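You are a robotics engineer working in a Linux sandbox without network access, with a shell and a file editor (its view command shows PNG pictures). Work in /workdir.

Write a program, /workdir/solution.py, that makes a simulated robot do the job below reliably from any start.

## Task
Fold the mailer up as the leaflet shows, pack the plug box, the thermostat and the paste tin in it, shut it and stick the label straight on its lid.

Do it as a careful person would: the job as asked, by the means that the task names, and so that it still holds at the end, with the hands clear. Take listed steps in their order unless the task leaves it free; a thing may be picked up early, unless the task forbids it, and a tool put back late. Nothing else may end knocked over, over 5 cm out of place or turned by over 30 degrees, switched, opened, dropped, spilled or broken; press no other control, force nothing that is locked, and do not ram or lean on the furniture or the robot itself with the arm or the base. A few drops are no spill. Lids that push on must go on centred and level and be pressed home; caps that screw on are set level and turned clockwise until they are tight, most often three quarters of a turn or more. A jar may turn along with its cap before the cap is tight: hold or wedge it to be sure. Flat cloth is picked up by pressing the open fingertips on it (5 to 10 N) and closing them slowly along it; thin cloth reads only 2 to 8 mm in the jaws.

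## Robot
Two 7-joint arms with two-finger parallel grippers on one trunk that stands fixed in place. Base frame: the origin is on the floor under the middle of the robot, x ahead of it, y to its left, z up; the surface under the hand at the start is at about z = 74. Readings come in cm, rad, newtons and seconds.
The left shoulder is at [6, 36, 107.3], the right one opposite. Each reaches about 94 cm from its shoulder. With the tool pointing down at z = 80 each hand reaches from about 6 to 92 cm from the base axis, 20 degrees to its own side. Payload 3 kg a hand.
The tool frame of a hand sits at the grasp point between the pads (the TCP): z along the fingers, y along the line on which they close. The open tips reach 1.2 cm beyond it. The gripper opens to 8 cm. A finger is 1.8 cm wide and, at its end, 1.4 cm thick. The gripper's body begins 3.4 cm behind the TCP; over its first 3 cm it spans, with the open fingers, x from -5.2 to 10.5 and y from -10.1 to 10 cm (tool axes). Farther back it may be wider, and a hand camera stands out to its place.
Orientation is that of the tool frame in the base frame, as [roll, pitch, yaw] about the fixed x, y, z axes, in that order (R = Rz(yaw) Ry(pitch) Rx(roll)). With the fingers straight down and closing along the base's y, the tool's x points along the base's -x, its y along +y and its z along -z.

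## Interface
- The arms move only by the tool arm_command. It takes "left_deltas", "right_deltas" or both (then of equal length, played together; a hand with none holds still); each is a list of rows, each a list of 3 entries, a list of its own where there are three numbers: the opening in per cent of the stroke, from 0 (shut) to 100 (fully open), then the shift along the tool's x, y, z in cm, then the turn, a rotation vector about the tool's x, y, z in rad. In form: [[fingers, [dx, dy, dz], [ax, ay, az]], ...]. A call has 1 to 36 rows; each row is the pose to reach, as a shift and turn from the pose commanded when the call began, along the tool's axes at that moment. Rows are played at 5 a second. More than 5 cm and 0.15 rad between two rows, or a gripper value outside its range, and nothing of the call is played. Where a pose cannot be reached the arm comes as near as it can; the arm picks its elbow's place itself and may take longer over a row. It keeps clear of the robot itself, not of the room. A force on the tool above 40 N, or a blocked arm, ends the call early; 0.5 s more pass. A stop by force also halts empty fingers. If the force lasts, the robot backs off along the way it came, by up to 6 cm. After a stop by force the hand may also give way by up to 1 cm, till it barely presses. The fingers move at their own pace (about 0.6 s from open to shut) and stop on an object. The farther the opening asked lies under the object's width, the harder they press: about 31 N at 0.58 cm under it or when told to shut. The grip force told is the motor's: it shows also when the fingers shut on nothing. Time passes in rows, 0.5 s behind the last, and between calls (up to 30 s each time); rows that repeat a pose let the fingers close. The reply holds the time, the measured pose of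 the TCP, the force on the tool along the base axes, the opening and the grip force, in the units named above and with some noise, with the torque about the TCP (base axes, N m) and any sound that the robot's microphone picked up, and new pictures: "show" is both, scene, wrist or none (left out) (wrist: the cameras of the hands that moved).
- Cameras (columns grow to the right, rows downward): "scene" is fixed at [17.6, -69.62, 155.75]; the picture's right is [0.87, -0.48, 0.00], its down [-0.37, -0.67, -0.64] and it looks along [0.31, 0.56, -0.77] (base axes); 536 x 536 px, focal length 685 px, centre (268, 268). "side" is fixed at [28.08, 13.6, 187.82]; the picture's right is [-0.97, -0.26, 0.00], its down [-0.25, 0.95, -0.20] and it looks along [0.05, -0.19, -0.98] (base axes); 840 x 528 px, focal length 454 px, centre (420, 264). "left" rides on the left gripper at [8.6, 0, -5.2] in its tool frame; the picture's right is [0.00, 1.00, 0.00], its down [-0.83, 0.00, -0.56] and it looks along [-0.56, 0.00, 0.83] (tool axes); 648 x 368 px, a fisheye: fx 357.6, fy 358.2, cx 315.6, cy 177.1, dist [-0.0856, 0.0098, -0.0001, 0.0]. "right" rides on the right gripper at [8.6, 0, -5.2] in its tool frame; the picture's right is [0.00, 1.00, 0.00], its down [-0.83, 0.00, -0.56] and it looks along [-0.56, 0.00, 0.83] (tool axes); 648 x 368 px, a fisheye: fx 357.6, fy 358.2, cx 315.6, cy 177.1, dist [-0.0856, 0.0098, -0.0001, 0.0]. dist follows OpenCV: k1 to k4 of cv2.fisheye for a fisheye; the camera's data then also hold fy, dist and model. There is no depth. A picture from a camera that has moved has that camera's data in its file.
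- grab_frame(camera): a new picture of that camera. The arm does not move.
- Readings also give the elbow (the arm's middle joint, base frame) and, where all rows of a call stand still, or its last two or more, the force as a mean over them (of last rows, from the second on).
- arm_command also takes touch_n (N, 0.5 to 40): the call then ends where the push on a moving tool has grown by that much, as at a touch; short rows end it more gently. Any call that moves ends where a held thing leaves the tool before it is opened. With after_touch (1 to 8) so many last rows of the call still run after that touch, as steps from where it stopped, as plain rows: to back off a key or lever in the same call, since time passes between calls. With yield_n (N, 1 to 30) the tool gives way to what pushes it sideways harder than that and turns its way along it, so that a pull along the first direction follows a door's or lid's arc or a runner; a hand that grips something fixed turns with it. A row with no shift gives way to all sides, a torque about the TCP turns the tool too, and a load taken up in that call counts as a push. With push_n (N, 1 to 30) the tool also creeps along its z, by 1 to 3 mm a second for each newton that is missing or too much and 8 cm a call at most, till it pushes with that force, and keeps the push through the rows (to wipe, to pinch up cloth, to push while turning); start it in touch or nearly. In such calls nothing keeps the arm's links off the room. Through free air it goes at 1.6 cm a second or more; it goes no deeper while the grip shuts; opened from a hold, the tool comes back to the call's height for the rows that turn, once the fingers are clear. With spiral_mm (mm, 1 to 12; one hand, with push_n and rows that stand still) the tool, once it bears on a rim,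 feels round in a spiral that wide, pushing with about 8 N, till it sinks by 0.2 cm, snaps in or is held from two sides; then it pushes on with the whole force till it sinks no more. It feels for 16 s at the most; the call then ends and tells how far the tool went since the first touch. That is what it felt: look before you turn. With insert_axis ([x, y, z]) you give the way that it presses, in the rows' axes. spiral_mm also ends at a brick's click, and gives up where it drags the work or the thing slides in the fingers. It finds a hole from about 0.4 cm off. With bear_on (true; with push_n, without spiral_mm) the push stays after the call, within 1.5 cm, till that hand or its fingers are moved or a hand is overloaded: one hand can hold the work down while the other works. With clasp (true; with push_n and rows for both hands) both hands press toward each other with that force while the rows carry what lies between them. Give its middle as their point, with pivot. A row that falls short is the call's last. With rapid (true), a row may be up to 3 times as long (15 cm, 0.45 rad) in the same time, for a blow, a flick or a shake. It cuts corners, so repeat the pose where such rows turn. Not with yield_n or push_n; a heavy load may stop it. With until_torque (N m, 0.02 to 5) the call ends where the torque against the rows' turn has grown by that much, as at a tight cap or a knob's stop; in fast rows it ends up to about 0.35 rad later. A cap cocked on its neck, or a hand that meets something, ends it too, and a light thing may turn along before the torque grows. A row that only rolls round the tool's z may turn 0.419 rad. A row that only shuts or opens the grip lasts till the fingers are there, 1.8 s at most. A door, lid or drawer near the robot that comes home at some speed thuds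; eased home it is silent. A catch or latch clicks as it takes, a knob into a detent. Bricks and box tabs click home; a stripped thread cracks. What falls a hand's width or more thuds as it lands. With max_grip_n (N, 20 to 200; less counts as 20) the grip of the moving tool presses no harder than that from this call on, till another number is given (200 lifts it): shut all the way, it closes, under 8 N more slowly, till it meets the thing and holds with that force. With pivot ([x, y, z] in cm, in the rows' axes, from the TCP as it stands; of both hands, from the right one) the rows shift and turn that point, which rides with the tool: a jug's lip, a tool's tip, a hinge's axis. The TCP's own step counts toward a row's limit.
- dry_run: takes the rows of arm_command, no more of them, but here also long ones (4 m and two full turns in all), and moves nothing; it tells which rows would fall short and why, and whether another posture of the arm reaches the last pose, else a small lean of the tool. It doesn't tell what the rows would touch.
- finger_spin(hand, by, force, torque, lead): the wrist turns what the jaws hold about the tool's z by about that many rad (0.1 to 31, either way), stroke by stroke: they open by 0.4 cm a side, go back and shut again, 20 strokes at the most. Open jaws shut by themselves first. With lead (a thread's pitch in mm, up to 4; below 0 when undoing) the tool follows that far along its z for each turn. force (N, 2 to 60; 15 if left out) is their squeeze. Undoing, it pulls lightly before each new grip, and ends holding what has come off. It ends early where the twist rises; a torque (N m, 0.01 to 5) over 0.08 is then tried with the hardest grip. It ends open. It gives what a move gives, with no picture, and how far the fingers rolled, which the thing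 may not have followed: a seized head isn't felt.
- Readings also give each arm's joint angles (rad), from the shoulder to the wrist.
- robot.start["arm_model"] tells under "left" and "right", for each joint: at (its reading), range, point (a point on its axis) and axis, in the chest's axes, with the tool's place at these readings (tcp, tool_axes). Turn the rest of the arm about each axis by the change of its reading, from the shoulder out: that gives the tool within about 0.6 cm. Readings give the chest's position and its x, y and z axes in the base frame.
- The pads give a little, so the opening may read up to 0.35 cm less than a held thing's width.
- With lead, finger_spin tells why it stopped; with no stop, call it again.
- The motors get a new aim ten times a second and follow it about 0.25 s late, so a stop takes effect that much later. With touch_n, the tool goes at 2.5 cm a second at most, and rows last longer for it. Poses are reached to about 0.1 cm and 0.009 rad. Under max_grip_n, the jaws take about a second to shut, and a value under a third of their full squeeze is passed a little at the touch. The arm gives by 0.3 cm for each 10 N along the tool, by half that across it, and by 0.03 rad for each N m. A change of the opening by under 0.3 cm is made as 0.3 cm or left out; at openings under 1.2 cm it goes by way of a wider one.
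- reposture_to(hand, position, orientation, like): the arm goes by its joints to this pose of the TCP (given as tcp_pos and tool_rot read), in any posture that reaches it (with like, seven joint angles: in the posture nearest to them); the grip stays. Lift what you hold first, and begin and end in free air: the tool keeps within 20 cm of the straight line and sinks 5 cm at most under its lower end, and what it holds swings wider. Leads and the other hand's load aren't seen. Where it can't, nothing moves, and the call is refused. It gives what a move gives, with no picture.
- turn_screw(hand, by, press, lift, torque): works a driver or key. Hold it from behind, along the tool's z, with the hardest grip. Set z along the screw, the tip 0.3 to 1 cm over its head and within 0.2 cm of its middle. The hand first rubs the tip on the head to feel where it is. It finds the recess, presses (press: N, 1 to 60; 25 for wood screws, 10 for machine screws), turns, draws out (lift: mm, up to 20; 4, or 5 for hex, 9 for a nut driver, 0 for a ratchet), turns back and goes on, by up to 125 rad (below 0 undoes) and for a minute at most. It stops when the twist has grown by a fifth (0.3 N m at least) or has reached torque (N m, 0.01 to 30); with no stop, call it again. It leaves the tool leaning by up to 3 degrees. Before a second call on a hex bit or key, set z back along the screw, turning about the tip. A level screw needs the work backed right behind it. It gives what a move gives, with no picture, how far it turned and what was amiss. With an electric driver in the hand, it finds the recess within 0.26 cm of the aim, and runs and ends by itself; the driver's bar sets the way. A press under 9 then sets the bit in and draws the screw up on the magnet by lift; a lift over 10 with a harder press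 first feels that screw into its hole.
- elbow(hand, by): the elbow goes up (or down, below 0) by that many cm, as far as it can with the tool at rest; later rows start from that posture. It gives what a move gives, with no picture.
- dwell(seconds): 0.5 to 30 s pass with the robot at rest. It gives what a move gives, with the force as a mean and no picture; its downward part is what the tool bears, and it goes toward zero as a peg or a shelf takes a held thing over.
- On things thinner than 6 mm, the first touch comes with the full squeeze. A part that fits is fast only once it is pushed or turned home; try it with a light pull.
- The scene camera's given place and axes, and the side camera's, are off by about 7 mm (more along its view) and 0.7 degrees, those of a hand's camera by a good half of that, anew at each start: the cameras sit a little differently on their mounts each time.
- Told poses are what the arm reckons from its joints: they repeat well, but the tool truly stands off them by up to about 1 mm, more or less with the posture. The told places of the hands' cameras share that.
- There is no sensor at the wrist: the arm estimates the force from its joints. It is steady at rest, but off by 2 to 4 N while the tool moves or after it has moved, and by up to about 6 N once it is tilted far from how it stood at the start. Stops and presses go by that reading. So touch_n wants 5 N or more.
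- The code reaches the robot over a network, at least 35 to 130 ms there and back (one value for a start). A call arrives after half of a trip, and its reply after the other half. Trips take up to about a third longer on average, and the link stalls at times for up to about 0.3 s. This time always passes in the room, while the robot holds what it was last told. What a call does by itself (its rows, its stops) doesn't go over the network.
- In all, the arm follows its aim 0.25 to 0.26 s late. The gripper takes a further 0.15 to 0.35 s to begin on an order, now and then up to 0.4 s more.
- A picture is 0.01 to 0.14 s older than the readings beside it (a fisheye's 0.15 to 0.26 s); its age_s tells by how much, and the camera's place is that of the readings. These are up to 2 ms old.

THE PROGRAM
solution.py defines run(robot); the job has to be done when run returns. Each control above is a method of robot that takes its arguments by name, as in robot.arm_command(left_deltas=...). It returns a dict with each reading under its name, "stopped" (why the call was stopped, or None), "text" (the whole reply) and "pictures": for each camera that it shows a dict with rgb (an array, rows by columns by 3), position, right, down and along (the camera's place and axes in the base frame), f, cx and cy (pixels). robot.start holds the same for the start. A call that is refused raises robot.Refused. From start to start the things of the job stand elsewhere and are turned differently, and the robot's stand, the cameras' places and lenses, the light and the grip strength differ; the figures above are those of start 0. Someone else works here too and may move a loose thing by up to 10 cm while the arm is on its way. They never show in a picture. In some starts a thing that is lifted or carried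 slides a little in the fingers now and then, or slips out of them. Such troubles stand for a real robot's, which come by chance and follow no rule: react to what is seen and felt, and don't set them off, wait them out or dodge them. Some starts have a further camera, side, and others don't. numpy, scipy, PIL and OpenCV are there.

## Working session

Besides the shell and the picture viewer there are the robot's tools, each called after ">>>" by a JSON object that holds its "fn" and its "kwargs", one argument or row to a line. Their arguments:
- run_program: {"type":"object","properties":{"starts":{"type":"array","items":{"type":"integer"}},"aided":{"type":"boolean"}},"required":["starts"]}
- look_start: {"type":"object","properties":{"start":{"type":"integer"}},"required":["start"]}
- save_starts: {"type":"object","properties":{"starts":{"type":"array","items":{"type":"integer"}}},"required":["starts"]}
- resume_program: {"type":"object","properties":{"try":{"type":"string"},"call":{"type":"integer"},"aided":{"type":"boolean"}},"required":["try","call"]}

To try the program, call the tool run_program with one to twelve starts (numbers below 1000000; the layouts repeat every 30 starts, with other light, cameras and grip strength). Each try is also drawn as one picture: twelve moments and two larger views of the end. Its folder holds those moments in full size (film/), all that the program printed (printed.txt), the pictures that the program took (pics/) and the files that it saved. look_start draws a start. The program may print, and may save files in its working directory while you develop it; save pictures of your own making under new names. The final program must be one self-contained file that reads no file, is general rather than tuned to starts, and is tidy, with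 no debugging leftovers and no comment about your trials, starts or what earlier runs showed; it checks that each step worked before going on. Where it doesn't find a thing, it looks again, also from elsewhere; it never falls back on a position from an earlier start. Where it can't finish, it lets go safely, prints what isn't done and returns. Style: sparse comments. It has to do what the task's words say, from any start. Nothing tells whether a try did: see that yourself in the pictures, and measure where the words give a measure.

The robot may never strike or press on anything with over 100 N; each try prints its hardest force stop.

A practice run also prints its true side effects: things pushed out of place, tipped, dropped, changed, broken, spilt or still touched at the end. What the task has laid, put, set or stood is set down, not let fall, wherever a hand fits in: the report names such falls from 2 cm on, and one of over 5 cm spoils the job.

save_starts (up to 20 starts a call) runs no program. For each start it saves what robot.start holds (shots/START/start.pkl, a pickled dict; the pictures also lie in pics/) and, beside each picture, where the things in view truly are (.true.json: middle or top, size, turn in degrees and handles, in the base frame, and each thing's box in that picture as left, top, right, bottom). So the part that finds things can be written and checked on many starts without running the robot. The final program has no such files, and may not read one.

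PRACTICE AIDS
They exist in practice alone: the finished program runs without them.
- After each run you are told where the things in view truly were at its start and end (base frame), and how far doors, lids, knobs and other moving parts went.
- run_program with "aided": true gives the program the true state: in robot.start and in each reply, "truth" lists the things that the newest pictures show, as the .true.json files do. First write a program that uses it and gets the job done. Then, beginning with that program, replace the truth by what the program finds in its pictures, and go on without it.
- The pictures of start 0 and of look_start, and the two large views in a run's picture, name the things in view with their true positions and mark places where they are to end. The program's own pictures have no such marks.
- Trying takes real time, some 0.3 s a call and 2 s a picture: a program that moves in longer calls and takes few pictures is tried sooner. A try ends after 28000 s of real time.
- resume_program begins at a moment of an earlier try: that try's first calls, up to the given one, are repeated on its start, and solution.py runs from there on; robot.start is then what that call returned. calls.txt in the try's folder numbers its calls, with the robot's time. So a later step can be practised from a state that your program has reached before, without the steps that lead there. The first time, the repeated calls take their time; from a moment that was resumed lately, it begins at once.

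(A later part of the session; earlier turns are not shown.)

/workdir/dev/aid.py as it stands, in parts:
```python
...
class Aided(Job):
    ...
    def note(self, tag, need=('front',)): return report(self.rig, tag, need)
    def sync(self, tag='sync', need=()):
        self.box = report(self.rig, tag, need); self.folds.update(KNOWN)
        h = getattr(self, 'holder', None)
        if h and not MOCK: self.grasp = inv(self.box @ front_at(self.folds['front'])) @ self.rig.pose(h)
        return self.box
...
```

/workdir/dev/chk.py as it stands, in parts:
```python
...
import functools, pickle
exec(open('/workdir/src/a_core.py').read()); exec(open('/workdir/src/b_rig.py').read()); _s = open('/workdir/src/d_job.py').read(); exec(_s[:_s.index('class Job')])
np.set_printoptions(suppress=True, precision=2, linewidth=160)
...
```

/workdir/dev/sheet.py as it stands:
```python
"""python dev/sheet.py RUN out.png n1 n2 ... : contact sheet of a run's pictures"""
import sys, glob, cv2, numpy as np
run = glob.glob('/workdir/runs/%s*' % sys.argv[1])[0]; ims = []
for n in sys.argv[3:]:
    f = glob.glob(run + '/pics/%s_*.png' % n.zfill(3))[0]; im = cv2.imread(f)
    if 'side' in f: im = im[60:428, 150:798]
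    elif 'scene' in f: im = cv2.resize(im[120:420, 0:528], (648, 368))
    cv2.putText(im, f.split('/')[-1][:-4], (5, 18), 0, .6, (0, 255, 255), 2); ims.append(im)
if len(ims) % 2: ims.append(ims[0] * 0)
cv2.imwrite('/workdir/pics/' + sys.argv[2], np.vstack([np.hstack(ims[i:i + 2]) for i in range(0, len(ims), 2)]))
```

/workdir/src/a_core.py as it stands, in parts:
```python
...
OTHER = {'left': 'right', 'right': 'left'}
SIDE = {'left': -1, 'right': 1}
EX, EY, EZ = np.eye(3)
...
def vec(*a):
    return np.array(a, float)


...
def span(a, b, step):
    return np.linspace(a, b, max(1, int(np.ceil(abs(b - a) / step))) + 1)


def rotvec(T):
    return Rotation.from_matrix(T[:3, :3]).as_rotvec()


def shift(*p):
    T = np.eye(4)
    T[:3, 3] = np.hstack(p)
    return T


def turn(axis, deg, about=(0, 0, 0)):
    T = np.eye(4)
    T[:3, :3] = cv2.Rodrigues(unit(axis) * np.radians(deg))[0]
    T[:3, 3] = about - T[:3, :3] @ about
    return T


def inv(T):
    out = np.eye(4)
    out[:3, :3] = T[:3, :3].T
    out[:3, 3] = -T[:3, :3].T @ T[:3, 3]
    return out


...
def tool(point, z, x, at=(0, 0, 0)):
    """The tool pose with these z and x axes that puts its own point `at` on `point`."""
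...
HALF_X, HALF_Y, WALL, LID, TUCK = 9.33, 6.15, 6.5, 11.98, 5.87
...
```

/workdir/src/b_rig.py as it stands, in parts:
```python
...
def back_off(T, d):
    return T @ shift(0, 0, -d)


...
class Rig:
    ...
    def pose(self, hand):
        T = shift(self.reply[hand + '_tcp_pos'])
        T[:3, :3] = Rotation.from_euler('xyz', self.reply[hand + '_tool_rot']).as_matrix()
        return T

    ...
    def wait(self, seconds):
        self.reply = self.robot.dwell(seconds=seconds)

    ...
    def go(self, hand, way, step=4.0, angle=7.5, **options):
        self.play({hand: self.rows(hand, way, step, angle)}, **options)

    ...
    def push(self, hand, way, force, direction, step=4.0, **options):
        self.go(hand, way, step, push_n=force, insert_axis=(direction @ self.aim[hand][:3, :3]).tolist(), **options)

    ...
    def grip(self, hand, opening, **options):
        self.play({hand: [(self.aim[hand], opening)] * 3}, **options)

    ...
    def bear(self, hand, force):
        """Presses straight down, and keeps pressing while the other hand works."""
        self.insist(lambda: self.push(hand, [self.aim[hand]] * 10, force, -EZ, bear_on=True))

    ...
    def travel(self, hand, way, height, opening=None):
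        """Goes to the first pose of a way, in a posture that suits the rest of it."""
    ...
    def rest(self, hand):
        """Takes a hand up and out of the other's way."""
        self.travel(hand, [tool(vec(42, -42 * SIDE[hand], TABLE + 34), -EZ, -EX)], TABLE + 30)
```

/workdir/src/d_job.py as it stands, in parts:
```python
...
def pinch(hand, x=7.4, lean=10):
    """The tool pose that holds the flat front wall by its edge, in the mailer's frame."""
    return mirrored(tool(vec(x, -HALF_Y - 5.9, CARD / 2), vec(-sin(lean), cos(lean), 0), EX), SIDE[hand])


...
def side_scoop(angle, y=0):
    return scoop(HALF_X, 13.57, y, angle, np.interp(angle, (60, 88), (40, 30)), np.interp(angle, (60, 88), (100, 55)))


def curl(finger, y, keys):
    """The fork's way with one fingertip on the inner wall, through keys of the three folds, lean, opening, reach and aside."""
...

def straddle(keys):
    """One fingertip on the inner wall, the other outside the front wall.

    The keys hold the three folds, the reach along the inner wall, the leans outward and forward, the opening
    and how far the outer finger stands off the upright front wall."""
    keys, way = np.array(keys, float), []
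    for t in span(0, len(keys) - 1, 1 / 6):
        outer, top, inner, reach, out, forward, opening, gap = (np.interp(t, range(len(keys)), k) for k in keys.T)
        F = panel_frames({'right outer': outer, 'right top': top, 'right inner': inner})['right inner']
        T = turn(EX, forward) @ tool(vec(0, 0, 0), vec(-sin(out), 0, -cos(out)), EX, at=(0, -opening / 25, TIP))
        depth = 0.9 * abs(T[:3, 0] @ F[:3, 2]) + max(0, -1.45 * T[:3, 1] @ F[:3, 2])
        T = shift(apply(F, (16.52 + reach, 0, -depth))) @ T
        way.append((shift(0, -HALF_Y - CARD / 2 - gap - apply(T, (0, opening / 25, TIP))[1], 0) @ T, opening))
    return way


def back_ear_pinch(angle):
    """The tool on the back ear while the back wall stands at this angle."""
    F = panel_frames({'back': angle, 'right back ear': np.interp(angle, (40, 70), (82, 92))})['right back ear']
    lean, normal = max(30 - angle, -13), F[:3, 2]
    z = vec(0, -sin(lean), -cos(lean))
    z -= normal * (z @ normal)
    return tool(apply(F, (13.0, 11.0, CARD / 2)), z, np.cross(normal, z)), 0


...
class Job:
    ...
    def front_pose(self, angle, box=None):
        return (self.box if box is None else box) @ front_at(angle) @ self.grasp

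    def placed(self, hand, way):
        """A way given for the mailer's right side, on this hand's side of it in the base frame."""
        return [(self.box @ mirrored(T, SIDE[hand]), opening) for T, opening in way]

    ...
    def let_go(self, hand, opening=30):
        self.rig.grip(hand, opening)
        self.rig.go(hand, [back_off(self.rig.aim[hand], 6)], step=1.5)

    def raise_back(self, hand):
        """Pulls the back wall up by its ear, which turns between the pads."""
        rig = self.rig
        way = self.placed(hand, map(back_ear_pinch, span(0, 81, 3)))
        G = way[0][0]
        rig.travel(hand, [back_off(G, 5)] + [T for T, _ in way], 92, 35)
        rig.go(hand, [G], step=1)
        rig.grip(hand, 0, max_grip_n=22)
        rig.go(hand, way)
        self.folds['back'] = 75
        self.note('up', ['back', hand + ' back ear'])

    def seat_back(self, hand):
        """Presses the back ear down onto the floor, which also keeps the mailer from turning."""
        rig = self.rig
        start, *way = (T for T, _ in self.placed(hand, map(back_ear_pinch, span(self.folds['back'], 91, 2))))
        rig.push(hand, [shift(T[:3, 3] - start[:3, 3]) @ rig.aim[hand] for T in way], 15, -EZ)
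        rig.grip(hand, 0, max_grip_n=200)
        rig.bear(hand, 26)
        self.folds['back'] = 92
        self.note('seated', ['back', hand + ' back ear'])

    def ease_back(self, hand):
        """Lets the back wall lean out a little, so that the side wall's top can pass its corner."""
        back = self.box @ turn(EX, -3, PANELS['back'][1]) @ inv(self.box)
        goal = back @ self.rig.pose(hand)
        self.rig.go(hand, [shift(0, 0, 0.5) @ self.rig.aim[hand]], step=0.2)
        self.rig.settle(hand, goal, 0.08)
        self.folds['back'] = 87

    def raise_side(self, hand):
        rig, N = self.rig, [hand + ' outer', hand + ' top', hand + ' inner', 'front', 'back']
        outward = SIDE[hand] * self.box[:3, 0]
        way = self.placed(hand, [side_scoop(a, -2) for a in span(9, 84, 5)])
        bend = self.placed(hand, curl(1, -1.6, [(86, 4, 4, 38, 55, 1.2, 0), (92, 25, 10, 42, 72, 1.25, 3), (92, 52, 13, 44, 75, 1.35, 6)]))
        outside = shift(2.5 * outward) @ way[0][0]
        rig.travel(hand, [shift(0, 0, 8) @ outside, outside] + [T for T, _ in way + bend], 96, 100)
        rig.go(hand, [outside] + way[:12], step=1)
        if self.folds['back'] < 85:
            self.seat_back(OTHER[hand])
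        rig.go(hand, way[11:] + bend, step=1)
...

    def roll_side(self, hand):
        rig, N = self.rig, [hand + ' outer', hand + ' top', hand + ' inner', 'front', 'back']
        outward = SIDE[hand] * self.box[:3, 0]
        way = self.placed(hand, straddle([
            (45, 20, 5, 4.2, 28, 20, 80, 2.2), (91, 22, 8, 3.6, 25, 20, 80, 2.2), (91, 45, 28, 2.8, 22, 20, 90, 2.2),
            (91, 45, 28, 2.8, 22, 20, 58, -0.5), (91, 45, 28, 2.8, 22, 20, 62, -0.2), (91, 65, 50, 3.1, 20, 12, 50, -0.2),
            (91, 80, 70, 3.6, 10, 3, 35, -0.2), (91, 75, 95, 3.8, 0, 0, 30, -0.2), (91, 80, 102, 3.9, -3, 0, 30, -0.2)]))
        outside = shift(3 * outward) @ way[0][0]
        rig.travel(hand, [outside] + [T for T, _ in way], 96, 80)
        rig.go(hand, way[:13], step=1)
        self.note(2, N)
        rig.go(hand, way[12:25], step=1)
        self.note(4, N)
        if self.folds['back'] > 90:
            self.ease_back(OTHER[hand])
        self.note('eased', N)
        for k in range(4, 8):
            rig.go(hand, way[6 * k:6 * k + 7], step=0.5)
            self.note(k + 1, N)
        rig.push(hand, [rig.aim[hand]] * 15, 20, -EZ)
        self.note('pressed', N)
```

>>> {"fn": "resume_program", "kwargs": {
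  "try": "052_start15",
  "call": 177,
  "aided": true
}}

```text
start 15: the program ran to its end; ended at 459 s after 82 calls; force stops 0; side effects: order box right dust is still touched; order box right back ear is still touched; order box left inner is still touched; picture: runs/064_start15/film.png
truly, at the start (base frame, cm): mailer middle [54.0, -5.3, 74.1], turned -83.0 degrees; plug box middle [47.8, 32.7, 74.9], turned -22.0 degrees; mailer inside top [54.4, -5.3, 74.3], turned -83.0 degrees; thermostat middle [82.0, 23.6, 76.2], turned 160.0 degrees; paste tin middle [58.5, 25.8, 75.2], turned 167.0 degrees; label middle [64.7, -35.7, 81.5], turned -121.0 degrees; label feeder middle [66.9, -37.0, 77.7], turned -121.0 degrees; mailer left inner wall middle [51.6, 14.3, 74.1], turned to 0.0 degrees (shut 90.0, open 0.0); mailer right inner wall middle [56.4, -24.9, 74.1], turned to 0.0 degrees (shut 90.0, open 0.0); mailer right wall top middle [56.0, -21.4, 74.1], turned to 0.0 degrees (shut 90.0, open 0.0); mailer right outer wall middle [55.5, -17.8, 74.1], turned to 0.0 degrees (shut 90.0, open 0.0); mailer right back ear middle [64.6, -15.9, 74.1], turned to 0.0 degrees (shut 90.0, open 0.0); mailer left wall top middle [52.1, 10.8, 74.1], turned to 0.0 degrees (shut 90.0, open 0.0); mailer left outer wall middle [52.5, 7.2, 74.1], turned to 0.0 degrees (shut 90.0, open 0.0); mailer right front ear middle [46.2, -18.1, 74.1], turned to -0.0 degrees (shut 90.0, open 0.0); mailer right lid wing middle [73.9, -13.6, 74.1], turned to 0.0 degrees (shut 90.0, open 0.0)
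truly, at the end (base frame, cm): mailer middle [52.7, 7.8, 74.1], turned -99.0 degrees; plug box middle [46.0, 54.0, 74.9], turned 0.0 degrees; mailer inside top [53.1, 7.8, 74.3], turned -99.0 degrees; thermostat middle [66.0, 54.0, 76.2], turned 160.0 degrees; paste tin middle [57.0, 54.0, 75.2], turned 167.0 degrees; label middle [64.7, -35.7, 81.5], turned -121.0 degrees; mailer right back ear middle [54.6, -1.8, 77.2], turned to 83.9 degrees (shut 90.0, open 0.0); mailer right outer wall middle [50.8, -4.4, 75.2], turned to 18.1 degrees (shut 90.0, open 0.0); mailer right front ear middle [47.4, -0.8, 77.7], turned to 82.4 degrees (shut 90.0, open 0.0); mailer right wall top middle [50.3, -7.8, 76.3], turned to 1.1 degrees (shut 90.0, open 0.0); mailer left front ear middle [50.3, 17.6, 77.7], turned to 85.1 degrees (shut 90.0, open 0.0); mailer front wall middle [46.2, 8.9, 77.3], turned to 81.1 degrees (shut 90.0, open 0.0); mailer left inner wall middle [54.0, 15.7, 80.9], turned to 38.6 degrees (shut 90.0, open 0.0); mailer right lid wing middle [57.5, -3.6, 86.7], turned to -4.2 degrees (shut 90.0, open 0.0); mailer left wall top middle [54.5, 19.1, 80.5], turned to 68.5 degrees (shut 90.0, open 0.0); mailer right inner wall middle [49.8, -11.1, 77.5], turned to 1.1 degrees (shut 90.0, open 0.0)
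truly, parts that move: mailer left inner wall turns from 90 (shut) to 0 (open) degrees: 0 at the start, 0 to 62.3 on the way, 38.6 at the end; mailer right inner wall turns from 90 (shut) to 0 (open) degrees: 0 at the start, 0 to 1.3 on the way, 1.1 at the end; mailer right wall top turns from 90 (shut) to 0 (open) degrees: 0 at the start, 0 to 1.3 on the way, 1.1 at the end; mailer right outer wall turns from 90 (shut) to 0 (open) degrees: 0 at the start, 0 to 25.1 on the way, 18.1 at the end; mailer right back ear turns from 90 (shut) to 0 (open) degrees: 0 at the start, 0 to 93.9 on the way, 83.9 at the end; mailer left wall top turns from 90 (shut) to 0 (open) degrees: 0 at the start, 0 to 99 on the way, 68.5 at the end; mailer left outer wall turns from 90 (shut) to 0 (open) degrees: 0 at the start, 0 to 90.5 on the way, 89.1 at the end; mailer right front ear turns from 90 (shut) to 0 (open) degrees: -0 at the start, -0 to 82.8 on the way, 82.4 at the end
resume: box [52.3  6.9] -90.6 z0.05 t0 |front=89 LFE=79 LO=17 RFE=83 RBE=82 RO=25 | l [-7.46 -6.19  6.15] F[ 0  0 -2] w0.28 | r [21.12 -0.03  6.65] F[-3  0  1] w8.00
up: box [51.6  6.9] -92.9 z0.05 t0 |back=66 LBE=80 LO=11 RBE=92 RO=16 | l [-7.41 -6.04  6.09] F[-6 -8  0] w0.30 | r [8.92 4.36 6.16] F[ 6  6 11] w0.28
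free: box [51.2  7.1] -91.7 z-0.05 t0 |front=80 back=66 RO=18 | l [-8.1  -6.71 11.88] F[ 1  1 -2] w2.42 | r [8.91 4.38 6.17] F[0 1 9] w0.28
seated: box [50.9  7.1] -90.6 z0.05 t0 |back=92 LFE=81 LO=60 LT=5 LI=5 RBE=93 | l [-12.72  -1.38  14.38] F[ 1 -1 -4] w7.51 | r [8.75 1.93 4.49] F[ 3 -8 26] w0.28
52: box [50.9  7.1] -90.0 z0.05 t0 |LFE=92 LBE=90 LW=-7 LO=90 LT=31 LI=14 RBE=94 | l [-6.82 -1.38 11.17] F[-9 -2  0] w5.96 | r [8.8  1.89 4.51] F[ 2 -4 26] w0.28
raised: box [50.9  7. ] -89.4 z-0.05 t0 |front=77 back=92 lid=-5 LW=-1 LT=16 LI=0 | l [-20.49  -0.85  16.14] F[ 4  0 -3] w5.87 | r [8.7  1.82 4.49] F[ 2 -4 25] w0.28
2: box [50.9  7. ] -89.4 z-0.05 t0 |front=75 LFE=88 LO=86 LT=56 LI=18 | l [-6.5  -5.41  8.13] F[ 1 -3  4] w7.08 | r [8.67 1.89 4.48] F[ 1 -3 26] w0.28
4: box [51.1  7.1] -90.6 z-0.05 t0 |front=90 LO=86 LT=62 LI=15 | l [-6.42 -4.37  8.36] F[ 0 -4  0] w5.05 | r [8.76 1.91 4.48] F[ 1 -2 26] w0.28
eased: box [51.2  7.2] -90.0 z-0.05 t0 |front=90 LO=87 LT=62 LI=13 | l [-6.31 -4.32  8.37] F[ 1 -1  1] w5.08 | r [8.87 1.94 4.54] F[-4 -2  3] w0.28
5: box [51.3  7.1] -90.0 z-0.05 t0 |front=90 LO=90 LT=93 LI=13 | l [-5.73 -4.7   7.06] F[0 0 2] w3.92 | r [8.85 1.9  4.55] F[-3 -4  4] w0.28
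6: box [52.3  7.6] -96.3 z-0.05 t0 |front=87 LO=90 LT=99 LI=33 RBE=86 RW=-2 | l [-4.76 -6.65  5.27] F[4 0 1] w2.71 | r [9.23 1.98 4.55] F[-2 -2  4] w0.28
7: box [52.2  7.7] -95.8 z-0.05 t0 |front=87 LO=90 LT=99 LI=51 | l [-5.53 -6.68  4.5 ] F[4 2 1] w2.44 | r [9.22 1.95 4.53] F[-4 -3  4] w0.28
8: box [52.2  7.7] -95.8 z-0.05 t0 |front=87 LO=90 LT=99 LI=62 | l [-6.11 -6.74  4.06] F[4 1 1] w2.44 | r [9.22 1.95 4.53] F[-4 -3  4] w0.28
pressed: box [52.3  7.8] -96.3 z-0.05 t0 |front=87 LO=90 LT=98 LI=62 | l [-5.75 -6.83  3.24] F[ 6 -4 20] w2.38 | r [9.33 1.94 4.53] F[-4 -2  4] w0.28
done: box [52.7  7.9] -98.6 z0.05 t0 |front=81 LFE=85 LT=68 LI=39 RBE=84 RW=-4 | l [-5.32 -7.51  8.49] F[0 0 0] w3.23 | r [9.5  2.02 4.58] F[-2 -2  5] w0.28
```

```bash
cd /workdir
grep -v grab runs/064*/calls.txt | tail -24; ls runs/064*/pics/*side.png | xargs -n1 basename | tr '\n' ' '
python - <<'E'
s=open('/workdir/src/d_job.py').read()
a=s.index("    def roll_side"); 
s=s[:a]+'''    def roll_side(self, hand):
        rig, N = self.rig, [hand + ' outer', hand + ' top', hand + ' inner', 'front', 'back']
        outward = SIDE[hand] * self.box[:3, 0]
        way = self.placed(hand, straddle([
            (45, 20, 5, 4.2, 28, 20, 80, 2.2), (91, 22, 8, 3.6, 25, 20, 80, 2.2), (91, 45, 28, 2.8, 22, 20, 90, 2.2),
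            (91, 45, 28, 2.8, 22, 20, 58, -0.5), (91, 45, 28, 2.8, 22, 20, 62, -0.2), (91, 62, 52, 3.1, 20, 14, 55, -0.2),
            (91, 62, 86, 3.6, 12, 8, 45, -0.2), (91, 62, 112, 3.9, 2, 2, 36, -0.2), (91, 62, 122, 4.1, -3, 0, 34, -0.2)]))
        outside = shift(3 * outward) @ way[0][0]
        rig.travel(hand, [outside] + [T for T, _ in way], 96, 80)
        rig.go(hand, way[:25], step=1)
        for k in range(4, 8):
            rig.go(hand, way[6 * k:6 * k + 7], step=0.5)
            self.note(k + 1, N)
        rig.push(hand, [rig.aim[hand]] * 15, 12, -EZ, bear_on=True)
        self.note('pressed', N)
        if self.folds['back'] > 90:
            self.ease_back(OTHER[hand])
        self.note('eased', N)
        rig.push(hand, [rig.aim[hand]] * 15, 28, -EZ)
        self.note('pressed', N)
'''
open('/workdir/src/d_job.py','w').write(s)
E
cat > dev/h5.py <<'E'

def run(robot):
    J = Aided(robot); rig = J.rig; J.sync('resume', ['front', 'back']); rig.opening['right'] = 0
    J.roll_side('left')
    J.let_go('left', 40); J.sync('done', ['front', 'back', 'left inner'])
E
./mk h5
```

```text
191 390.5 s arm_command
192 391.7 s arm_command
193 400.0 s arm_command
194 403.2 s arm_command
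195 404.4 s arm_command
196 406.9 s arm_command
198 411.8 s arm_command
203 416.7 s dwell
204 418.9 s arm_command
209 425.3 s arm_command
210 430.1 s arm_command
215 434.1 s arm_command
220 435.6 s arm_command
221 436.6 s arm_command
222 437.6 s arm_command
223 438.6 s arm_command
224 439.6 s arm_command
229 442.6 s arm_command
234 445.6 s arm_command
239 448.4 s arm_command
244 450.7 s arm_command
249 454.6 s arm_command
254 457.1 s arm_command
255 458.4 s arm_command
220_side.png 221_side.png 226_side.png 230_side.png 241_side.png 243_side.png 249_side.png 255_side.png 260_side.png 269_side.png 274_side.png 279_side.png 284_side.png 289_side.png 294_side.png 300_side.png 
```

>>> {"fn": "resume_program", "kwargs": {
  "try": "064_start15",
  "call": 204,
  "aided": true
}}

```text
start 15: the program ran to its end; ended at 461 s after 48 calls; force stops 0; side effects: order box right dust is still touched; order box right back ear is still touched; order box left inner is still touched; picture: runs/065_start15/film.png
truly, at the start (base frame, cm): mailer middle [54.0, -5.3, 74.1], turned -83.0 degrees; plug box middle [47.8, 32.7, 74.9], turned -22.0 degrees; mailer inside top [54.4, -5.3, 74.3], turned -83.0 degrees; thermostat middle [82.0, 23.6, 76.2], turned 160.0 degrees; paste tin middle [58.5, 25.8, 75.2], turned 167.0 degrees; label middle [64.7, -35.7, 81.5], turned -121.0 degrees; label feeder middle [66.9, -37.0, 77.7], turned -121.0 degrees; mailer left inner wall middle [51.6, 14.3, 74.1], turned to 0.0 degrees (shut 90.0, open 0.0); mailer right inner wall middle [56.4, -24.9, 74.1], turned to 0.0 degrees (shut 90.0, open 0.0); mailer right wall top middle [56.0, -21.4, 74.1], turned to 0.0 degrees (shut 90.0, open 0.0); mailer right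 outer wall middle [55.5, -17.8, 74.1], turned to 0.0 degrees (shut 90.0, open 0.0); mailer right back ear middle [64.6, -15.9, 74.1], turned to 0.0 degrees (shut 90.0, open 0.0); mailer left wall top middle [52.1, 10.8, 74.1], turned to 0.0 degrees (shut 90.0, open 0.0); mailer left outer wall middle [52.5, 7.2, 74.1], turned to 0.0 degrees (shut 90.0, open 0.0); mailer right front ear middle [46.2, -18.1, 74.1], turned to -0.0 degrees (shut 90.0, open 0.0); mailer right lid wing middle [73.9, -13.6, 74.1], turned to 0.0 degrees (shut 90.0, open 0.0)
truly, at the end (base frame, cm): mailer middle [52.9, 7.9, 74.1], turned -99.0 degrees; plug box middle [46.0, 54.0, 74.9], turned 0.0 degrees; mailer inside top [53.3, 7.9, 74.3], turned -99.0 degrees; thermostat middle [66.0, 54.0, 76.2], turned 160.0 degrees; paste tin middle [57.0, 54.0, 75.2], turned 167.0 degrees; label middle [64.7, -35.7, 81.5], turned -121.0 degrees; mailer right back ear middle [54.8, -1.8, 77.3], turned to 83.5 degrees (shut 90.0, open 0.0); mailer right outer wall middle [50.9, -4.4, 75.2], turned to 18.3 degrees (shut 90.0, open 0.0); mailer right front ear middle [47.6, -0.7, 77.6], turned to 82.6 degrees (shut 90.0, open 0.0); mailer left front ear middle [50.5, 17.6, 77.6], turned to 85.4 degrees (shut 90.0, open 0.0); mailer right wall top middle [50.4, -7.7, 76.3], turned to 1.1 degrees (shut 90.0, open 0.0); mailer front wall middle [46.3, 9.0, 77.3], turned to 81.7 degrees (shut 90.0, open 0.0); mailer left inner wall middle [54.1, 16.0, 80.8], turned to 61.9 degrees (shut 90.0, open 0.0); mailer right lid wing middle [57.6, -3.6, 86.7], turned to -4.1 degrees (shut 90.0, open 0.0); mailer right inner wall middle [49.9, -11.0, 77.5], turned to 1.2 degrees (shut 90.0, open 0.0); mailer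 left wall top middle [54.7, 19.3, 80.5], turned to 50.2 degrees (shut 90.0, open 0.0)
truly, parts that move: mailer left inner wall turns from 90 (shut) to 0 (open) degrees: 0 at the start, 0 to 93.8 on the way, 61.9 at the end; mailer right inner wall turns from 90 (shut) to 0 (open) degrees: 0 at the start, 0 to 1.3 on the way, 1.2 at the end; mailer right wall top turns from 90 (shut) to 0 (open) degrees: 0 at the start, 0 to 1.3 on the way, 1.1 at the end; mailer right outer wall turns from 90 (shut) to 0 (open) degrees: 0 at the start, 0 to 25.1 on the way, 18.3 at the end; mailer right back ear turns from 90 (shut) to 0 (open) degrees: 0 at the start, 0 to 93.8 on the way, 83.5 at the end; mailer left wall top turns from 90 (shut) to 0 (open) degrees: 0 at the start, 0 to 81 on the way, 50.2 at the end; mailer left outer wall turns from 90 (shut) to 0 (open) degrees: 0 at the start, 0 to 90.5 on the way, 89 at the end; mailer right front ear turns from 90 (shut) to 0 (open) degrees: -0 at the start, -0 to 82.8 on the way, 82.6 at the end
resume: box [50.9  7. ] -89.4 z-0.05 t0 |front=77 back=92 RFE=83 RBE=94 RO=18 | l [-20.49  -0.85  16.12] F[ 4  0 -3] w5.87 | r [8.72 1.84 4.47] F[ 2 -4 25] w0.28
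5: box [51.1  7.1] -90.0 z-0.05 t0 |front=89 LFE=89 LBE=90 LO=87 LT=81 LI=25 | l [-5.77 -4.56  7.07] F[0 0 3] w4.54 | r [8.79 1.85 4.52] F[ 1 -1 26] w0.28
6: box [51.1  7.1] -90.0 z-0.05 t0 |front=86 LO=87 LT=81 LI=59 | l [-5.92 -4.87  5.39] F[4 0 1] w3.78 | r [8.79 1.85 4.52] F[ 0  0 25] w0.28
7: box [51.1  7.2] -90.6 z-0.05 t0 |front=88 LO=89 LT=78 LI=91 | l [-6.94 -5.12  4.35] F[ 3 -1  1] w2.80 | r [8.86 1.94 4.51] F[ 0 -1 26] w0.28
8: box [51.6  7.5] -93.4 z-0.05 t0 |front=83 LO=89 LT=78 LI=91 RBE=89 | l [-6.84 -6.02  4.08] F[ 6 -1  1] w2.78 | r [8.99 1.9  4.51] F[-1 -2 26] w0.28
pressed: box [51.7  7.6] -94.0 z-0.05 t0 |front=84 LO=89 LT=78 LI=91 | l [-6.64 -6.11  3.24] F[ 4 -1 12] w2.81 | r [9.07 1.89 4.5 ] F[-1 -1 24] w0.28
eased: box [51.8  7.7] -93.4 z-0.05 t0 |front=84 LO=89 LT=76 LI=94 | l [-6.6  -6.13  3.23] F[ 4 -2 12] w2.80 | r [9.13 1.96 4.57] F[-4 -5  2] w0.28
pressed: box [51.8  7.7] -93.4 z0.05 t0 |front=84 LO=89 LT=76 LI=93 | l [-6.55 -6.04  3.21] F[ 2 -4 27] w2.78 | r [9.17 1.97 4.58] F[-5 -5  2] w0.28
done: box [52.9  7.9] -99.2 z-0.05 t0 |front=82 LFE=85 LT=50 LI=62 RBE=84 RW=-4 | l [-5.49 -7.84  8.13] F[-1  1 -1] w3.22 | r [9.42 2.03 4.56] F[-3 -3  4] w0.28
```

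```bash
cd /workdir
python - <<'E'
s=open('/workdir/src/d_job.py').read()
a=s.index("    def roll_side"); 
s=s[:a]+'''    def roll_side(self, hand):
        rig, N = self.rig, [hand + ' outer', hand + ' top', hand + ' inner', 'front', 'back']
        outward = SIDE[hand] * self.box[:3, 0]
        way = self.placed(hand, straddle([
            (45, 20, 5, 4.2, 28, 5, 70, 2.0), (91, 22, 8, 3.6, 25, 5, 70, 2.0), (91, 45, 28, 2.8, 22, 5, 70, 2.0),
            (91, 55, 58, 3.1, 20, 5, 65, 1.8), (91, 55, 92, 3.6, 12, 4, 60, 1.6), (91, 55, 118, 3.9, 2, 2, 55, 1.5),
            (91, 58, 126, 4.1, -3, 0, 50, 1.5), (91, 58, 126, 4.1, -3, 0, 4, 0)]))
        outside = shift(3 * outward) @ way[0][0]
        rig.travel(hand, [outside] + [T for T, _ in way], 96, 70)
        rig.go(hand, way[:19], step=1)
        self.note(3, N)
        for k in range(3, 7):
            rig.go(hand, way[6 * k:6 * k + 7], step=0.5)
            self.note(k + 1, N)
        rig.grip(hand, 0)
        self.note('pinched', N)
        rig.grip(hand, 9)
        self.note('loose', N)
        rig.push(hand, [rig.aim[hand]] * 15, 15, -EZ)
        self.note('pressed', N)
        rig.push(hand, [rig.aim[hand]] * 15, 28, -EZ, bear_on=True)
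        self.note('pressed', N)
        if self.folds['back'] > 90:
            self.ease_back(OTHER[hand])
        self.note('eased', N)
'''
open('/workdir/src/d_job.py','w').write(s)
E
./mk h5
```

```text
(no output)
```

>>> {"fn": "resume_program", "kwargs": {
  "try": "064_start15",
  "call": 204,
  "aided": true
}}

```text
start 15: the program crashed; ended at 447 s after 33 calls; force stops 0; side effects: order box lid is still touched; order box right dust is still touched; order box right back ear is still touched; order box left inner is still touched; picture: runs/066_start15/film.png
truly, at the start (base frame, cm): mailer middle [54.0, -5.3, 74.1], turned -83.0 degrees; plug box middle [47.8, 32.7, 74.9], turned -22.0 degrees; mailer inside top [54.4, -5.3, 74.3], turned -83.0 degrees; thermostat middle [82.0, 23.6, 76.2], turned 160.0 degrees; paste tin middle [58.5, 25.8, 75.2], turned 167.0 degrees; label middle [64.7, -35.7, 81.5], turned -121.0 degrees; label feeder middle [66.9, -37.0, 77.7], turned -121.0 degrees; mailer left inner wall middle [51.6, 14.3, 74.1], turned to 0.0 degrees (shut 90.0, open 0.0); mailer right inner wall middle [56.4, -24.9, 74.1], turned to 0.0 degrees (shut 90.0, open 0.0); mailer right wall top middle [56.0, -21.4, 74.1], turned to 0.0 degrees (shut 90.0, open 0.0); mailer right outer wall middle [55.5, -17.8, 74.1], turned to 0.0 degrees (shut 90.0, open 0.0); mailer right back ear middle [64.6, -15.9, 74.1], turned to 0.0 degrees (shut 90.0, open 0.0); mailer left wall top middle [52.1, 10.8, 74.1], turned to 0.0 degrees (shut 90.0, open 0.0); mailer left outer wall middle [52.5, 7.2, 74.1], turned to 0.0 degrees (shut 90.0, open 0.0); mailer right front ear middle [46.2, -18.1, 74.1], turned to -0.0 degrees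 (shut 90.0, open 0.0); mailer right lid wing middle [73.9, -13.6, 74.1], turned to 0.0 degrees (shut 90.0, open 0.0)
truly, at the end (base frame, cm): mailer middle [51.3, 8.0, 74.3], turned -93.0 degrees; plug box middle [46.0, 54.0, 74.9], turned 0.0 degrees; mailer inside top [51.7, 8.0, 74.4], turned -93.0 degrees; thermostat middle [66.0, 54.0, 76.2], turned 160.0 degrees; paste tin middle [57.0, 54.0, 75.2], turned 167.0 degrees; label middle [64.7, -35.7, 81.5], turned -121.0 degrees; mailer right back ear middle [54.1, -1.2, 77.2], turned to 88.2 degrees (shut 90.0, open 0.0); mailer left front ear middle [48.0, 17.2, 77.9], turned to 89.4 degrees (shut 90.0, open 0.0); mailer right outer wall middle [50.6, -4.4, 75.1], turned to 18.0 degrees (shut 90.0, open 0.0); mailer front wall middle [44.8, 8.4, 77.5], turned to 82.3 degrees (shut 90.0, open 0.0); mailer right front ear middle [47.0, -1.1, 77.6], turned to 82.5 degrees (shut 90.0, open 0.0); mailer left inner wall middle [51.7, 15.4, 78.5], turned to 107.2 degrees (shut 90.0, open 0.0); mailer right wall top middle [50.5, -7.8, 76.2], turned to 1.1 degrees (shut 90.0, open 0.0); mailer left outer wall middle [51.8, 17.4, 77.7], turned to 89.0 degrees (shut 90.0, open 0.0); mailer left wall top middle [51.8, 17.1, 81.1], turned to 45.3 degrees (shut 90.0, open 0.0); mailer right lid wing middle [56.9, -3.1, 86.7], turned to -1.5 degrees (shut 90.0, open 0.0)
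truly, parts that move: mailer left inner wall turns from 90 (shut) to 0 (open) degrees: 0 at the start, 0 to 109.8 on the way, 107.2 at the end; mailer right inner wall turns from 90 (shut) to 0 (open) degrees: 0 at the start, 0 to 1.2 on the way, 1.2 at the end; mailer right wall top turns from 90 (shut) to 0 (open) degrees: 0 at the start, 0 to 1.2 on the way, 1.1 at the end; mailer right outer wall turns from 90 (shut) to 0 (open) degrees: 0 at the start, 0 to 18.4 on the way, 18 at the end; mailer right back ear turns from 90 (shut) to 0 (open) degrees: 0 at the start, 0 to 93.8 on the way, 88.2 at the end; mailer left wall top turns from 90 (shut) to 0 (open) degrees: 0 at the start, 0 to 58.1 on the way, 45.3 at the end; mailer left outer wall turns from 90 (shut) to 0 (open) degrees: 0 at the start, 0 to 89.3 on the way, 89 at the end; mailer right front ear turns from 90 (shut) to 0 (open) degrees: -0 at the start, -0 to 82.7 on the way, 82.5 at the end
resume: box [50.9  7. ] -89.4 z-0.05 t0 |front=77 back=92 lid=-5 RFE=83 RBE=94 RO=18 | l [-20.49  -0.85  16.12] F[ 4  0 -3] w5.87 | r [8.72 1.84 4.47] F[ 2 -4 25] w0.28
3: box [50.8  7. ] -89.4 z-0.05 t0 |front=75 LFE=90 LO=86 LT=58 LI=42 | l [-6.05 -5.35  8.02] F[-3  0 16] w5.27 | r [8.68 2.   4.48] F[ 1 -2 26] w0.28
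4: box [50.8  7. ] -89.4 z-0.05 t0 |front=77 LO=89 LT=46 LI=91 | l [-5.77 -5.48  5.77] F[ 6 -1  4] w4.97 | r [8.67 2.02 4.49] F[ 1 -2 26] w0.28
5: box [52.   7.9] -96.9 z-0.05 t0 |front=78 LO=89 LT=41 LI=105 RBE=86 RW=-2 | l [-5.09 -7.47  4.58] F[ 6 -1  4] w4.36 | r [9.24 2.03 4.52] F[-2 -3 26] w0.28
6: box [52.2  8. ] -97.5 z-0.05 t0 |front=78 LO=89 LT=42 LI=109 RO=16 | l [-5.35 -7.96  4.22] F[ 8 -1  4] w4.04 | r [9.31 1.94 4.52] F[-3 -2 26] w0.28
7: box [51.4  8.2] -93.4 z0.05 t0 |front=79 LO=89 LT=44 LI=110 RO=18 | l [-5.7  -6.85  4.22] F[10  7  0] w0.58 | r [9.23 1.87 4.5 ] F[-7 -5 25] w0.28
pinched: box [51.4  8.2] -93.4 z0.05 t0 |front=80 LO=89 LT=44 LI=110 | l [-5.69 -6.87  4.23] F[10  5  1] w0.54 | r [9.22 1.87 4.5 ] F[-8 -5 25] w0.28
Traceback (most recent call last):
  File "solution.py", line 865, in run
    J.roll_side('left')
    ~~~~~~~~~~~^^^^^^^^
  File "solution.py", line 789, in roll_side
    rig.grip(hand, 9)
    ~~~~~~~~^^^^^^^^^
  File "solution.py", line 392, in grip
    self.play({hand: [(self.aim[hand], opening)] * 3}, **options)
    ~~~~~~~~~^^^^^^^^^^^^^^^^^^^^^^^^^^^^^^^^^^^^^^^^^^^^^^^^^^^^
  File "solution.py", line 808, in _heard
    try: return _play(self, *a, **k)
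                ~~~~~^^^^^^^^^^^^^^^
  File "solution.py", line 354, in play
    raise Stopped(self.reply['stopped'] or short)
<run_path>.Stopped: left hand out of reach, approached as far as the arm can: row 1 (row 1: the arm can't take that pose from this posture; short by 0.0 cm and 0.052 rad)
```

```bash
cd /workdir
python - <<'E'
s=open('/workdir/src/d_job.py').read()
a=s.index("def straddle"); b=s.index("def back_ear_pinch")
open('/workdir/dev/old_straddle.txt','w').write(s[a:b]+s[s.index("    def raise_back"):])
s=s[:a]+s[b:]
a=s.index("    def raise_back"); 
s=s[:a]+'''    def raise_back(self, hand):
        """Pulls the back wall up by its ear, which turns between the pads."""
        rig = self.rig
        way = self.placed(hand, map(back_ear_pinch, span(0, 90, 3)))
        G = way[0][0]
        rig.travel(hand, [back_off(G, 5)] + [T for T, _ in way], 92, 35)
        rig.go(hand, [G], step=1)
        rig.grip(hand, 0, max_grip_n=22)
        rig.go(hand, way[:21])
        self.note('60', ['back', 'front'])
        level = [shift(0, 0, way[20][0][2, 3] - T[2, 3]) @ T for T, _ in way[20:]]
        rig.push(hand, level + level[-1:] * 8, 20, -EZ, bear_on=True)
        self.folds['back'] = 90
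        self.note('up', ['back', 'front'])

    def pin_walls(self, hand):
        """Sinks astride the front wall: one finger keeps it upright, the palm's far end holds the back wall's ear down."""
        def astride(z):
            root = vec(7.6, -HALF_Y - 0.2, z)
            return turn(EX, -4, root) @ tool(root, -EZ, EX, at=(0, 1.2, -3.4)), 30

        self.rig.go(hand, self.placed(hand, [astride(9.4), astride(7.7)]), step=0.5)
        self.rig.bear(hand, 25)
        self.holder = None
        self.note('pinned', ['back', 'front'])

    def roll_side(self, hand):
        rig, N = self.rig, [hand + ' outer', hand + ' top', hand + ' inner', 'front', 'back']
        outward = SIDE[hand] * self.box[:3, 0]
        way = self.placed(hand, [side_scoop(a, -1) for a in span(8, 88, 5)])
        outside = shift(2.5 * outward) @ way[0][0]
        rig.travel(hand, [shift(0, 0, 8) @ outside, outside] + [T for T, _ in way], 96, 100)
        self.note('outside', N)
        rig.go(hand, [outside] + way, step=1)
        self.note('88', N)
        rig.wait(3)
        rig.go(hand, [(shift(14 * outward + 3 * EZ) @ rig.aim[hand], 0)], step=2)
        self.sync('raised', N)
        way = self.placed(hand, curl(-1, -1, [
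            (40, 3, 3, 40, 0, 3.4, 0), (70, 5, 5, 35, 0, 3.4, 0), (91, 20, 8, 32, 30, 3.4, 0), (91, 55, 10, 28, 80, 3.5, 0), (91, 85, 12, 24, 85, 3.8, 0),
            (91, 92, 25, 18, 72, 4.1, 0), (91, 95, 42, 10, 58, 4.3, 0), (91, 92, 62, 3, 40, 4.1, 0), (91, 85, 90, 0, 22, 3.8, 0)]))
        rig.go(hand, [shift(3 * outward) @ way[0][0]])
        rig.go(hand, way[:19], step=1)
        self.note(3, N)
        rig.go(hand, way[18:37], step=1)
        self.note(6, N)
        rig.go(hand, way[36:43], step=1)
        self.note(7, N)
        rig.go(hand, way[42:], step=1)
        self.note(8, N)
        rig.grip(hand, 0, max_grip_n=200)
        self.note('shut', N)
'''
open('/workdir/src/d_job.py','w').write(s)
E
cat > dev/h4.py <<'E'

def run(robot):
    J = Aided(robot); rig = J.rig; J.regain('left')
    if MOCK:
        J.grasp = pinch('left'); rig.travel('left', [J.front_pose(90)], 92, 0); rig.rest('right')
    J.raise_back('right')
    J.pin_walls('left'); print(np.degrees(rotvec(inv(J.box @ tool(vec(0, 0, 0), -EZ, -EX)) @ rig.pose('left'))))
    J.let_go('right'); J.sync('free', ['front', 'back', 'right back ear'])
    J.roll_side('right')
    J.let_go('right', 70); J.sync('done', ['front', 'back', 'right inner'])
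E
FOLDS='{"front":90,"left front ear":80,"right front ear":82,"left back ear":80,"right back ear":82,"left outer":17,"right outer":25}' ./mk h4 15 -90.6 52.3 6.9
```

```text
  mock: call 8 ['run', 'pin_walls'] hands 1.2
  mock: call 10 ['run', 'let_go'] r:lid 0.2 r:right wing 0.2
  mock: call 11 ['run', 'let_go'] hands 1.4
  mock: call 14 ['run', 'roll_side'] r:table 0.4 r:tips 0.4
  mock: call 19 ['run', 'roll_side'] hands 1.1 arms -0.6
  mock: call 20 ['run', 'roll_side'] hands 0.8 arms -1.7
  mock: call 21 ['run', 'roll_side'] hands 0.8 arms -1.7
  mock: call 22 ['run', 'roll_side'] hands 1.2 arms -1.7
  mock: call 23 ['run', 'let_go'] hands 1.2 arms -1.7
  mock: call 24 ['run', 'let_go'] hands 1.2 arms -1.6
mock ok 24 calls 56 s
```

>>> {"fn": "resume_program", "kwargs": {
  "try": "052_start15",
  "call": 177,
  "aided": true
}}

```text
start 15: the program ran to its end; ended at 438 s after 62 calls; force stops 0; side effects: order box front is still touched; picture: runs/067_start15/film.png
truly, at the start (base frame, cm): mailer middle [54.0, -5.3, 74.1], turned -83.0 degrees; plug box middle [47.8, 32.7, 74.9], turned -22.0 degrees; mailer inside top [54.4, -5.3, 74.3], turned -83.0 degrees; thermostat middle [82.0, 23.6, 76.2], turned 160.0 degrees; paste tin middle [58.5, 25.8, 75.2], turned 167.0 degrees; label middle [64.7, -35.7, 81.5], turned -121.0 degrees; label feeder middle [66.9, -37.0, 77.7], turned -121.0 degrees; mailer left inner wall middle [51.6, 14.3, 74.1], turned to 0.0 degrees (shut 90.0, open 0.0); mailer right inner wall middle [56.4, -24.9, 74.1], turned to 0.0 degrees (shut 90.0, open 0.0); mailer right wall top middle [56.0, -21.4, 74.1], turned to 0.0 degrees (shut 90.0, open 0.0); mailer right outer wall middle [55.5,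 -17.8, 74.1], turned to 0.0 degrees (shut 90.0, open 0.0); mailer right back ear middle [64.6, -15.9, 74.1], turned to 0.0 degrees (shut 90.0, open 0.0); mailer left wall top middle [52.1, 10.8, 74.1], turned to 0.0 degrees (shut 90.0, open 0.0); mailer left outer wall middle [52.5, 7.2, 74.1], turned to 0.0 degrees (shut 90.0, open 0.0); mailer right front ear middle [46.2, -18.1, 74.1], turned to -0.0 degrees (shut 90.0, open 0.0); mailer right lid wing middle [73.9, -13.6, 74.1], turned to 0.0 degrees (shut 90.0, open 0.0)
truly, at the end (base frame, cm): mailer middle [52.4, 7.0, 74.2], turned -93.0 degrees; plug box middle [46.0, 54.0, 74.9], turned 0.0 degrees; mailer inside top [52.8, 7.0, 74.3], turned -93.0 degrees; thermostat middle [66.0, 54.0, 76.2], turned 160.0 degrees; paste tin middle [57.0, 54.0, 75.2], turned 167.0 degrees; label middle [64.7, -35.7, 81.5], turned -121.0 degrees; mailer left front ear middle [49.1, 16.7, 77.5], turned to 78.4 degrees (shut 90.0, open 0.0); mailer right inner wall middle [51.9, -3.7, 81.5], turned to 69.1 degrees (shut 90.0, open 0.0); mailer right wall top middle [51.8, -6.5, 79.6], turned to 30.1 degrees (shut 90.0, open 0.0); mailer right front ear middle [48.3, -2.2, 77.5], turned to 82.8 degrees (shut 90.0, open 0.0); mailer front wall middle [46.0, 7.3, 77.3], turned to 84.1 degrees (shut 90.0, open 0.0); mailer right outer wall middle [51.9, -4.4, 76.7], turned to 51.2 degrees (shut 90.0, open 0.0); mailer left outer wall middle [53.0, 19.4, 75.2], turned to 18.3 degrees (shut 90.0, open 0.0); mailer left wall top middle [53.2, 22.8, 76.3], turned to 1.0 degrees (shut 90.0, open 0.0); mailer right back ear middle [59.5, -2.7, 78.1], turned to 81.9 degrees (shut 90.0, open 0.0); mailer left back ear middle [60.3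, 16.1, 78.1], turned to 80.3 degrees (shut 90.0, open 0.0)
truly, parts that move: mailer left inner wall turns from 90 (shut) to 0 (open) degrees: 0 at the start, 0 to 1.2 on the way, 1.1 at the end; mailer right inner wall turns from 90 (shut) to 0 (open) degrees: 0 at the start, 0 to 123.7 on the way, 69.1 at the end; mailer right wall top turns from 90 (shut) to 0 (open) degrees: 0 at the start, 0 to 57.3 on the way, 30.1 at the end; mailer right outer wall turns from 90 (shut) to 0 (open) degrees: 0 at the start, 0 to 90.4 on the way, 51.2 at the end; mailer right back ear turns from 90 (shut) to 0 (open) degrees: 0 at the start, 0 to 94.3 on the way, 81.9 at the end; mailer left wall top turns from 90 (shut) to 0 (open) degrees: 0 at the start, 0 to 1.1 on the way, 1 at the end; mailer left outer wall turns from 90 (shut) to 0 (open) degrees: 0 at the start, 0 to 18.3 on the way, 18.3 at the end; mailer right front ear turns from 90 (shut) to 0 (open) degrees: -0 at the start, -0 to 90 on the way, 82.8 at the end
resume: box [52.3  6.9] -90.6 z0.05 t0 |front=89 LFE=79 LO=17 RFE=83 RBE=82 RO=25 | l [-7.46 -6.19  6.15] F[ 0  0 -2] w0.28 | r [21.12 -0.03  6.65] F[-3  0  1] w8.00
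60: box [51.6  6.8] -92.9 z0.05 t0 |front=91 back=47 LO=11 RBE=88 RO=17 | l [-7.5  -6.06  6.08] F[-5 -9  1] w0.30 | r [9.04 6.5  6.48] F[4 8 0] w0.29
up: box [51.9  6.9] -91.7 z0.05 t0 |front=91 back=83 LBE=80 RBE=92 | l [-7.42 -6.1   6.12] F[-3 -4 -1] w0.28 | r [8.81 2.84 5.07] F[ 4 -3 17] w0.28
pinned: box [52.3  7.2] -92.3 z-0.05 t0 |front=86 back=88 LO=18 RO=18 | l [-7.11 -5.42  3.07] F[-2 -4 25] w2.46 | r [8.96 2.35 4.68] F[ 2 -5 19] w0.28
[ 3.99 -0.4   0.  ]
free: box [52.3  7.2] -92.3 z0.05 t0 |front=86 RBE=82 | l [-7.1  -5.39  3.07] F[-1 -4 23] w2.47 | r [9.13 0.95 9.62] F[-1  0  0] w2.38
outside: box [52.3  7.1] -92.3 z0.05 t0 |front=86 RO=18 RT=1 RI=1 | l [-7.17 -5.38  3.07] F[ 1 -4 25] w2.46 | r [22.1  -1.03 12.4 ] F[-1 -1  0] w7.97
88: box [52.3  7.1] -92.3 z0.05 t0 |front=85 RFE=89 RBE=84 RO=83 RT=6 RI=5 | l [-7.14 -5.38  3.08] F[ 0 -3 24] w2.44 | r [ 8.58 -0.97 14.57] F[ 0 -1  0] w4.44
raised: box [52.4  7.1] -92.3 z0.05 t0 |front=85 back=37 RFE=83 RT=1 RI=1 | l [-7.13 -5.47  3.08] F[ 1 -3 24] w2.42 | r [22.51 -0.96 17.57] F[-2 -1 -1] w0.00
3: box [52.4  7.1] -92.3 z0.05 t0 |front=84 RFE=90 RBE=94 RO=90 RT=51 RI=15 | l [-7.1  -5.48  3.08] F[ 0 -2 24] w2.40 | r [ 8.82 -0.89  8.33] F[-2  0  4] w6.43
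6: box [52.4  7.1] -92.3 z0.05 t0 |front=84 back=32 RBE=87 RO=86 RT=54 RI=83 | l [-7.09 -5.47  3.08] F[ 1 -2 24] w2.40 | r [ 8.01 -0.93  4.4 ] F[-2 -1  2] w4.80
7: box [52.4  7.1] -92.3 z0.05 t0 |front=84 back=32 RO=88 RT=48 RI=103 | l [-7.09 -5.45  3.07] F[ 0 -2 25] w2.40 | r [ 8.23 -0.91  4.19] F[-5 -3  2] w3.22
8: box [52.4  7. ] -92.9 z0.05 t0 |front=84 RBE=90 RO=90 RT=49 RI=121 | l [-7.1  -5.51  3.06] F[ 1 -2 24] w2.41 | r [ 8.86 -0.89  4.14] F[-3 -1  2] w1.79
shut: box [52.4  7. ] -92.9 z0.05 t0 |front=84 RO=90 RT=57 RI=122 | l [-7.11 -5.51  3.06] F[ 0 -3 26] w2.40 | r [ 9.01 -0.9   4.12] F[ 1 -1  0] w0.88
done: box [52.4  7. ] -92.9 z0.05 t0 |front=84 RFE=83 RBE=82 RO=51 RT=30 RI=69 | l [-7.1  -5.52  3.05] F[ 0 -3 26] w2.39 | r [ 9.   -1.03 10.12] F[-3 -1  1] w5.62
```

```bash
cd /workdir && ls runs/067*/pics/*.png | xargs -n1 basename | tr '\n' ' '; grep -v grab runs/067*/calls.txt | tail -22 | tr '\n' ';'
```

```text
220_side.png 221_side.png 226_side.png 228_side.png 232_side.png 235_side.png 236_scene.png 237_left.png 238_right.png 241_side.png 242_scene.png 243_left.png 244_right.png 247_side.png 248_scene.png 249_left.png 250_right.png 253_side.png 254_scene.png 255_left.png 256_right.png 259_side.png 260_scene.png 261_left.png 262_right.png 264_side.png 266_side.png 269_side.png 270_scene.png 271_left.png 272_right.png 274_side.png 275_scene.png 276_left.png 277_right.png 280_side.png 281_scene.png 282_left.png 283_right.png 181 375.1 s arm_command;182 379.8 s arm_command;184 384.3 s arm_command;186 386.2 s arm_command;187 388.8 s arm_command;189 390.3 s arm_command;190 391.6 s arm_command;195 393.1 s arm_command;196 397.1 s arm_command;201 405.3 s arm_command;202 406.6 s arm_command;207 410.5 s dwell;208 413.4 s arm_command;213 415.2 s arm_command;214 421.1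 s arm_command;219 425.8 s arm_command;221 428.2 s arm_command;223 430.5 s arm_command;224 431.4 s arm_command;229 433.3 s arm_command;234 436.4 s arm_command;235 437.8 s arm_command;
```

```bash
cd /workdir && python dev/sheet.py 067 a.png 232 235 237 238 244 256
```

```text
(no output)
```

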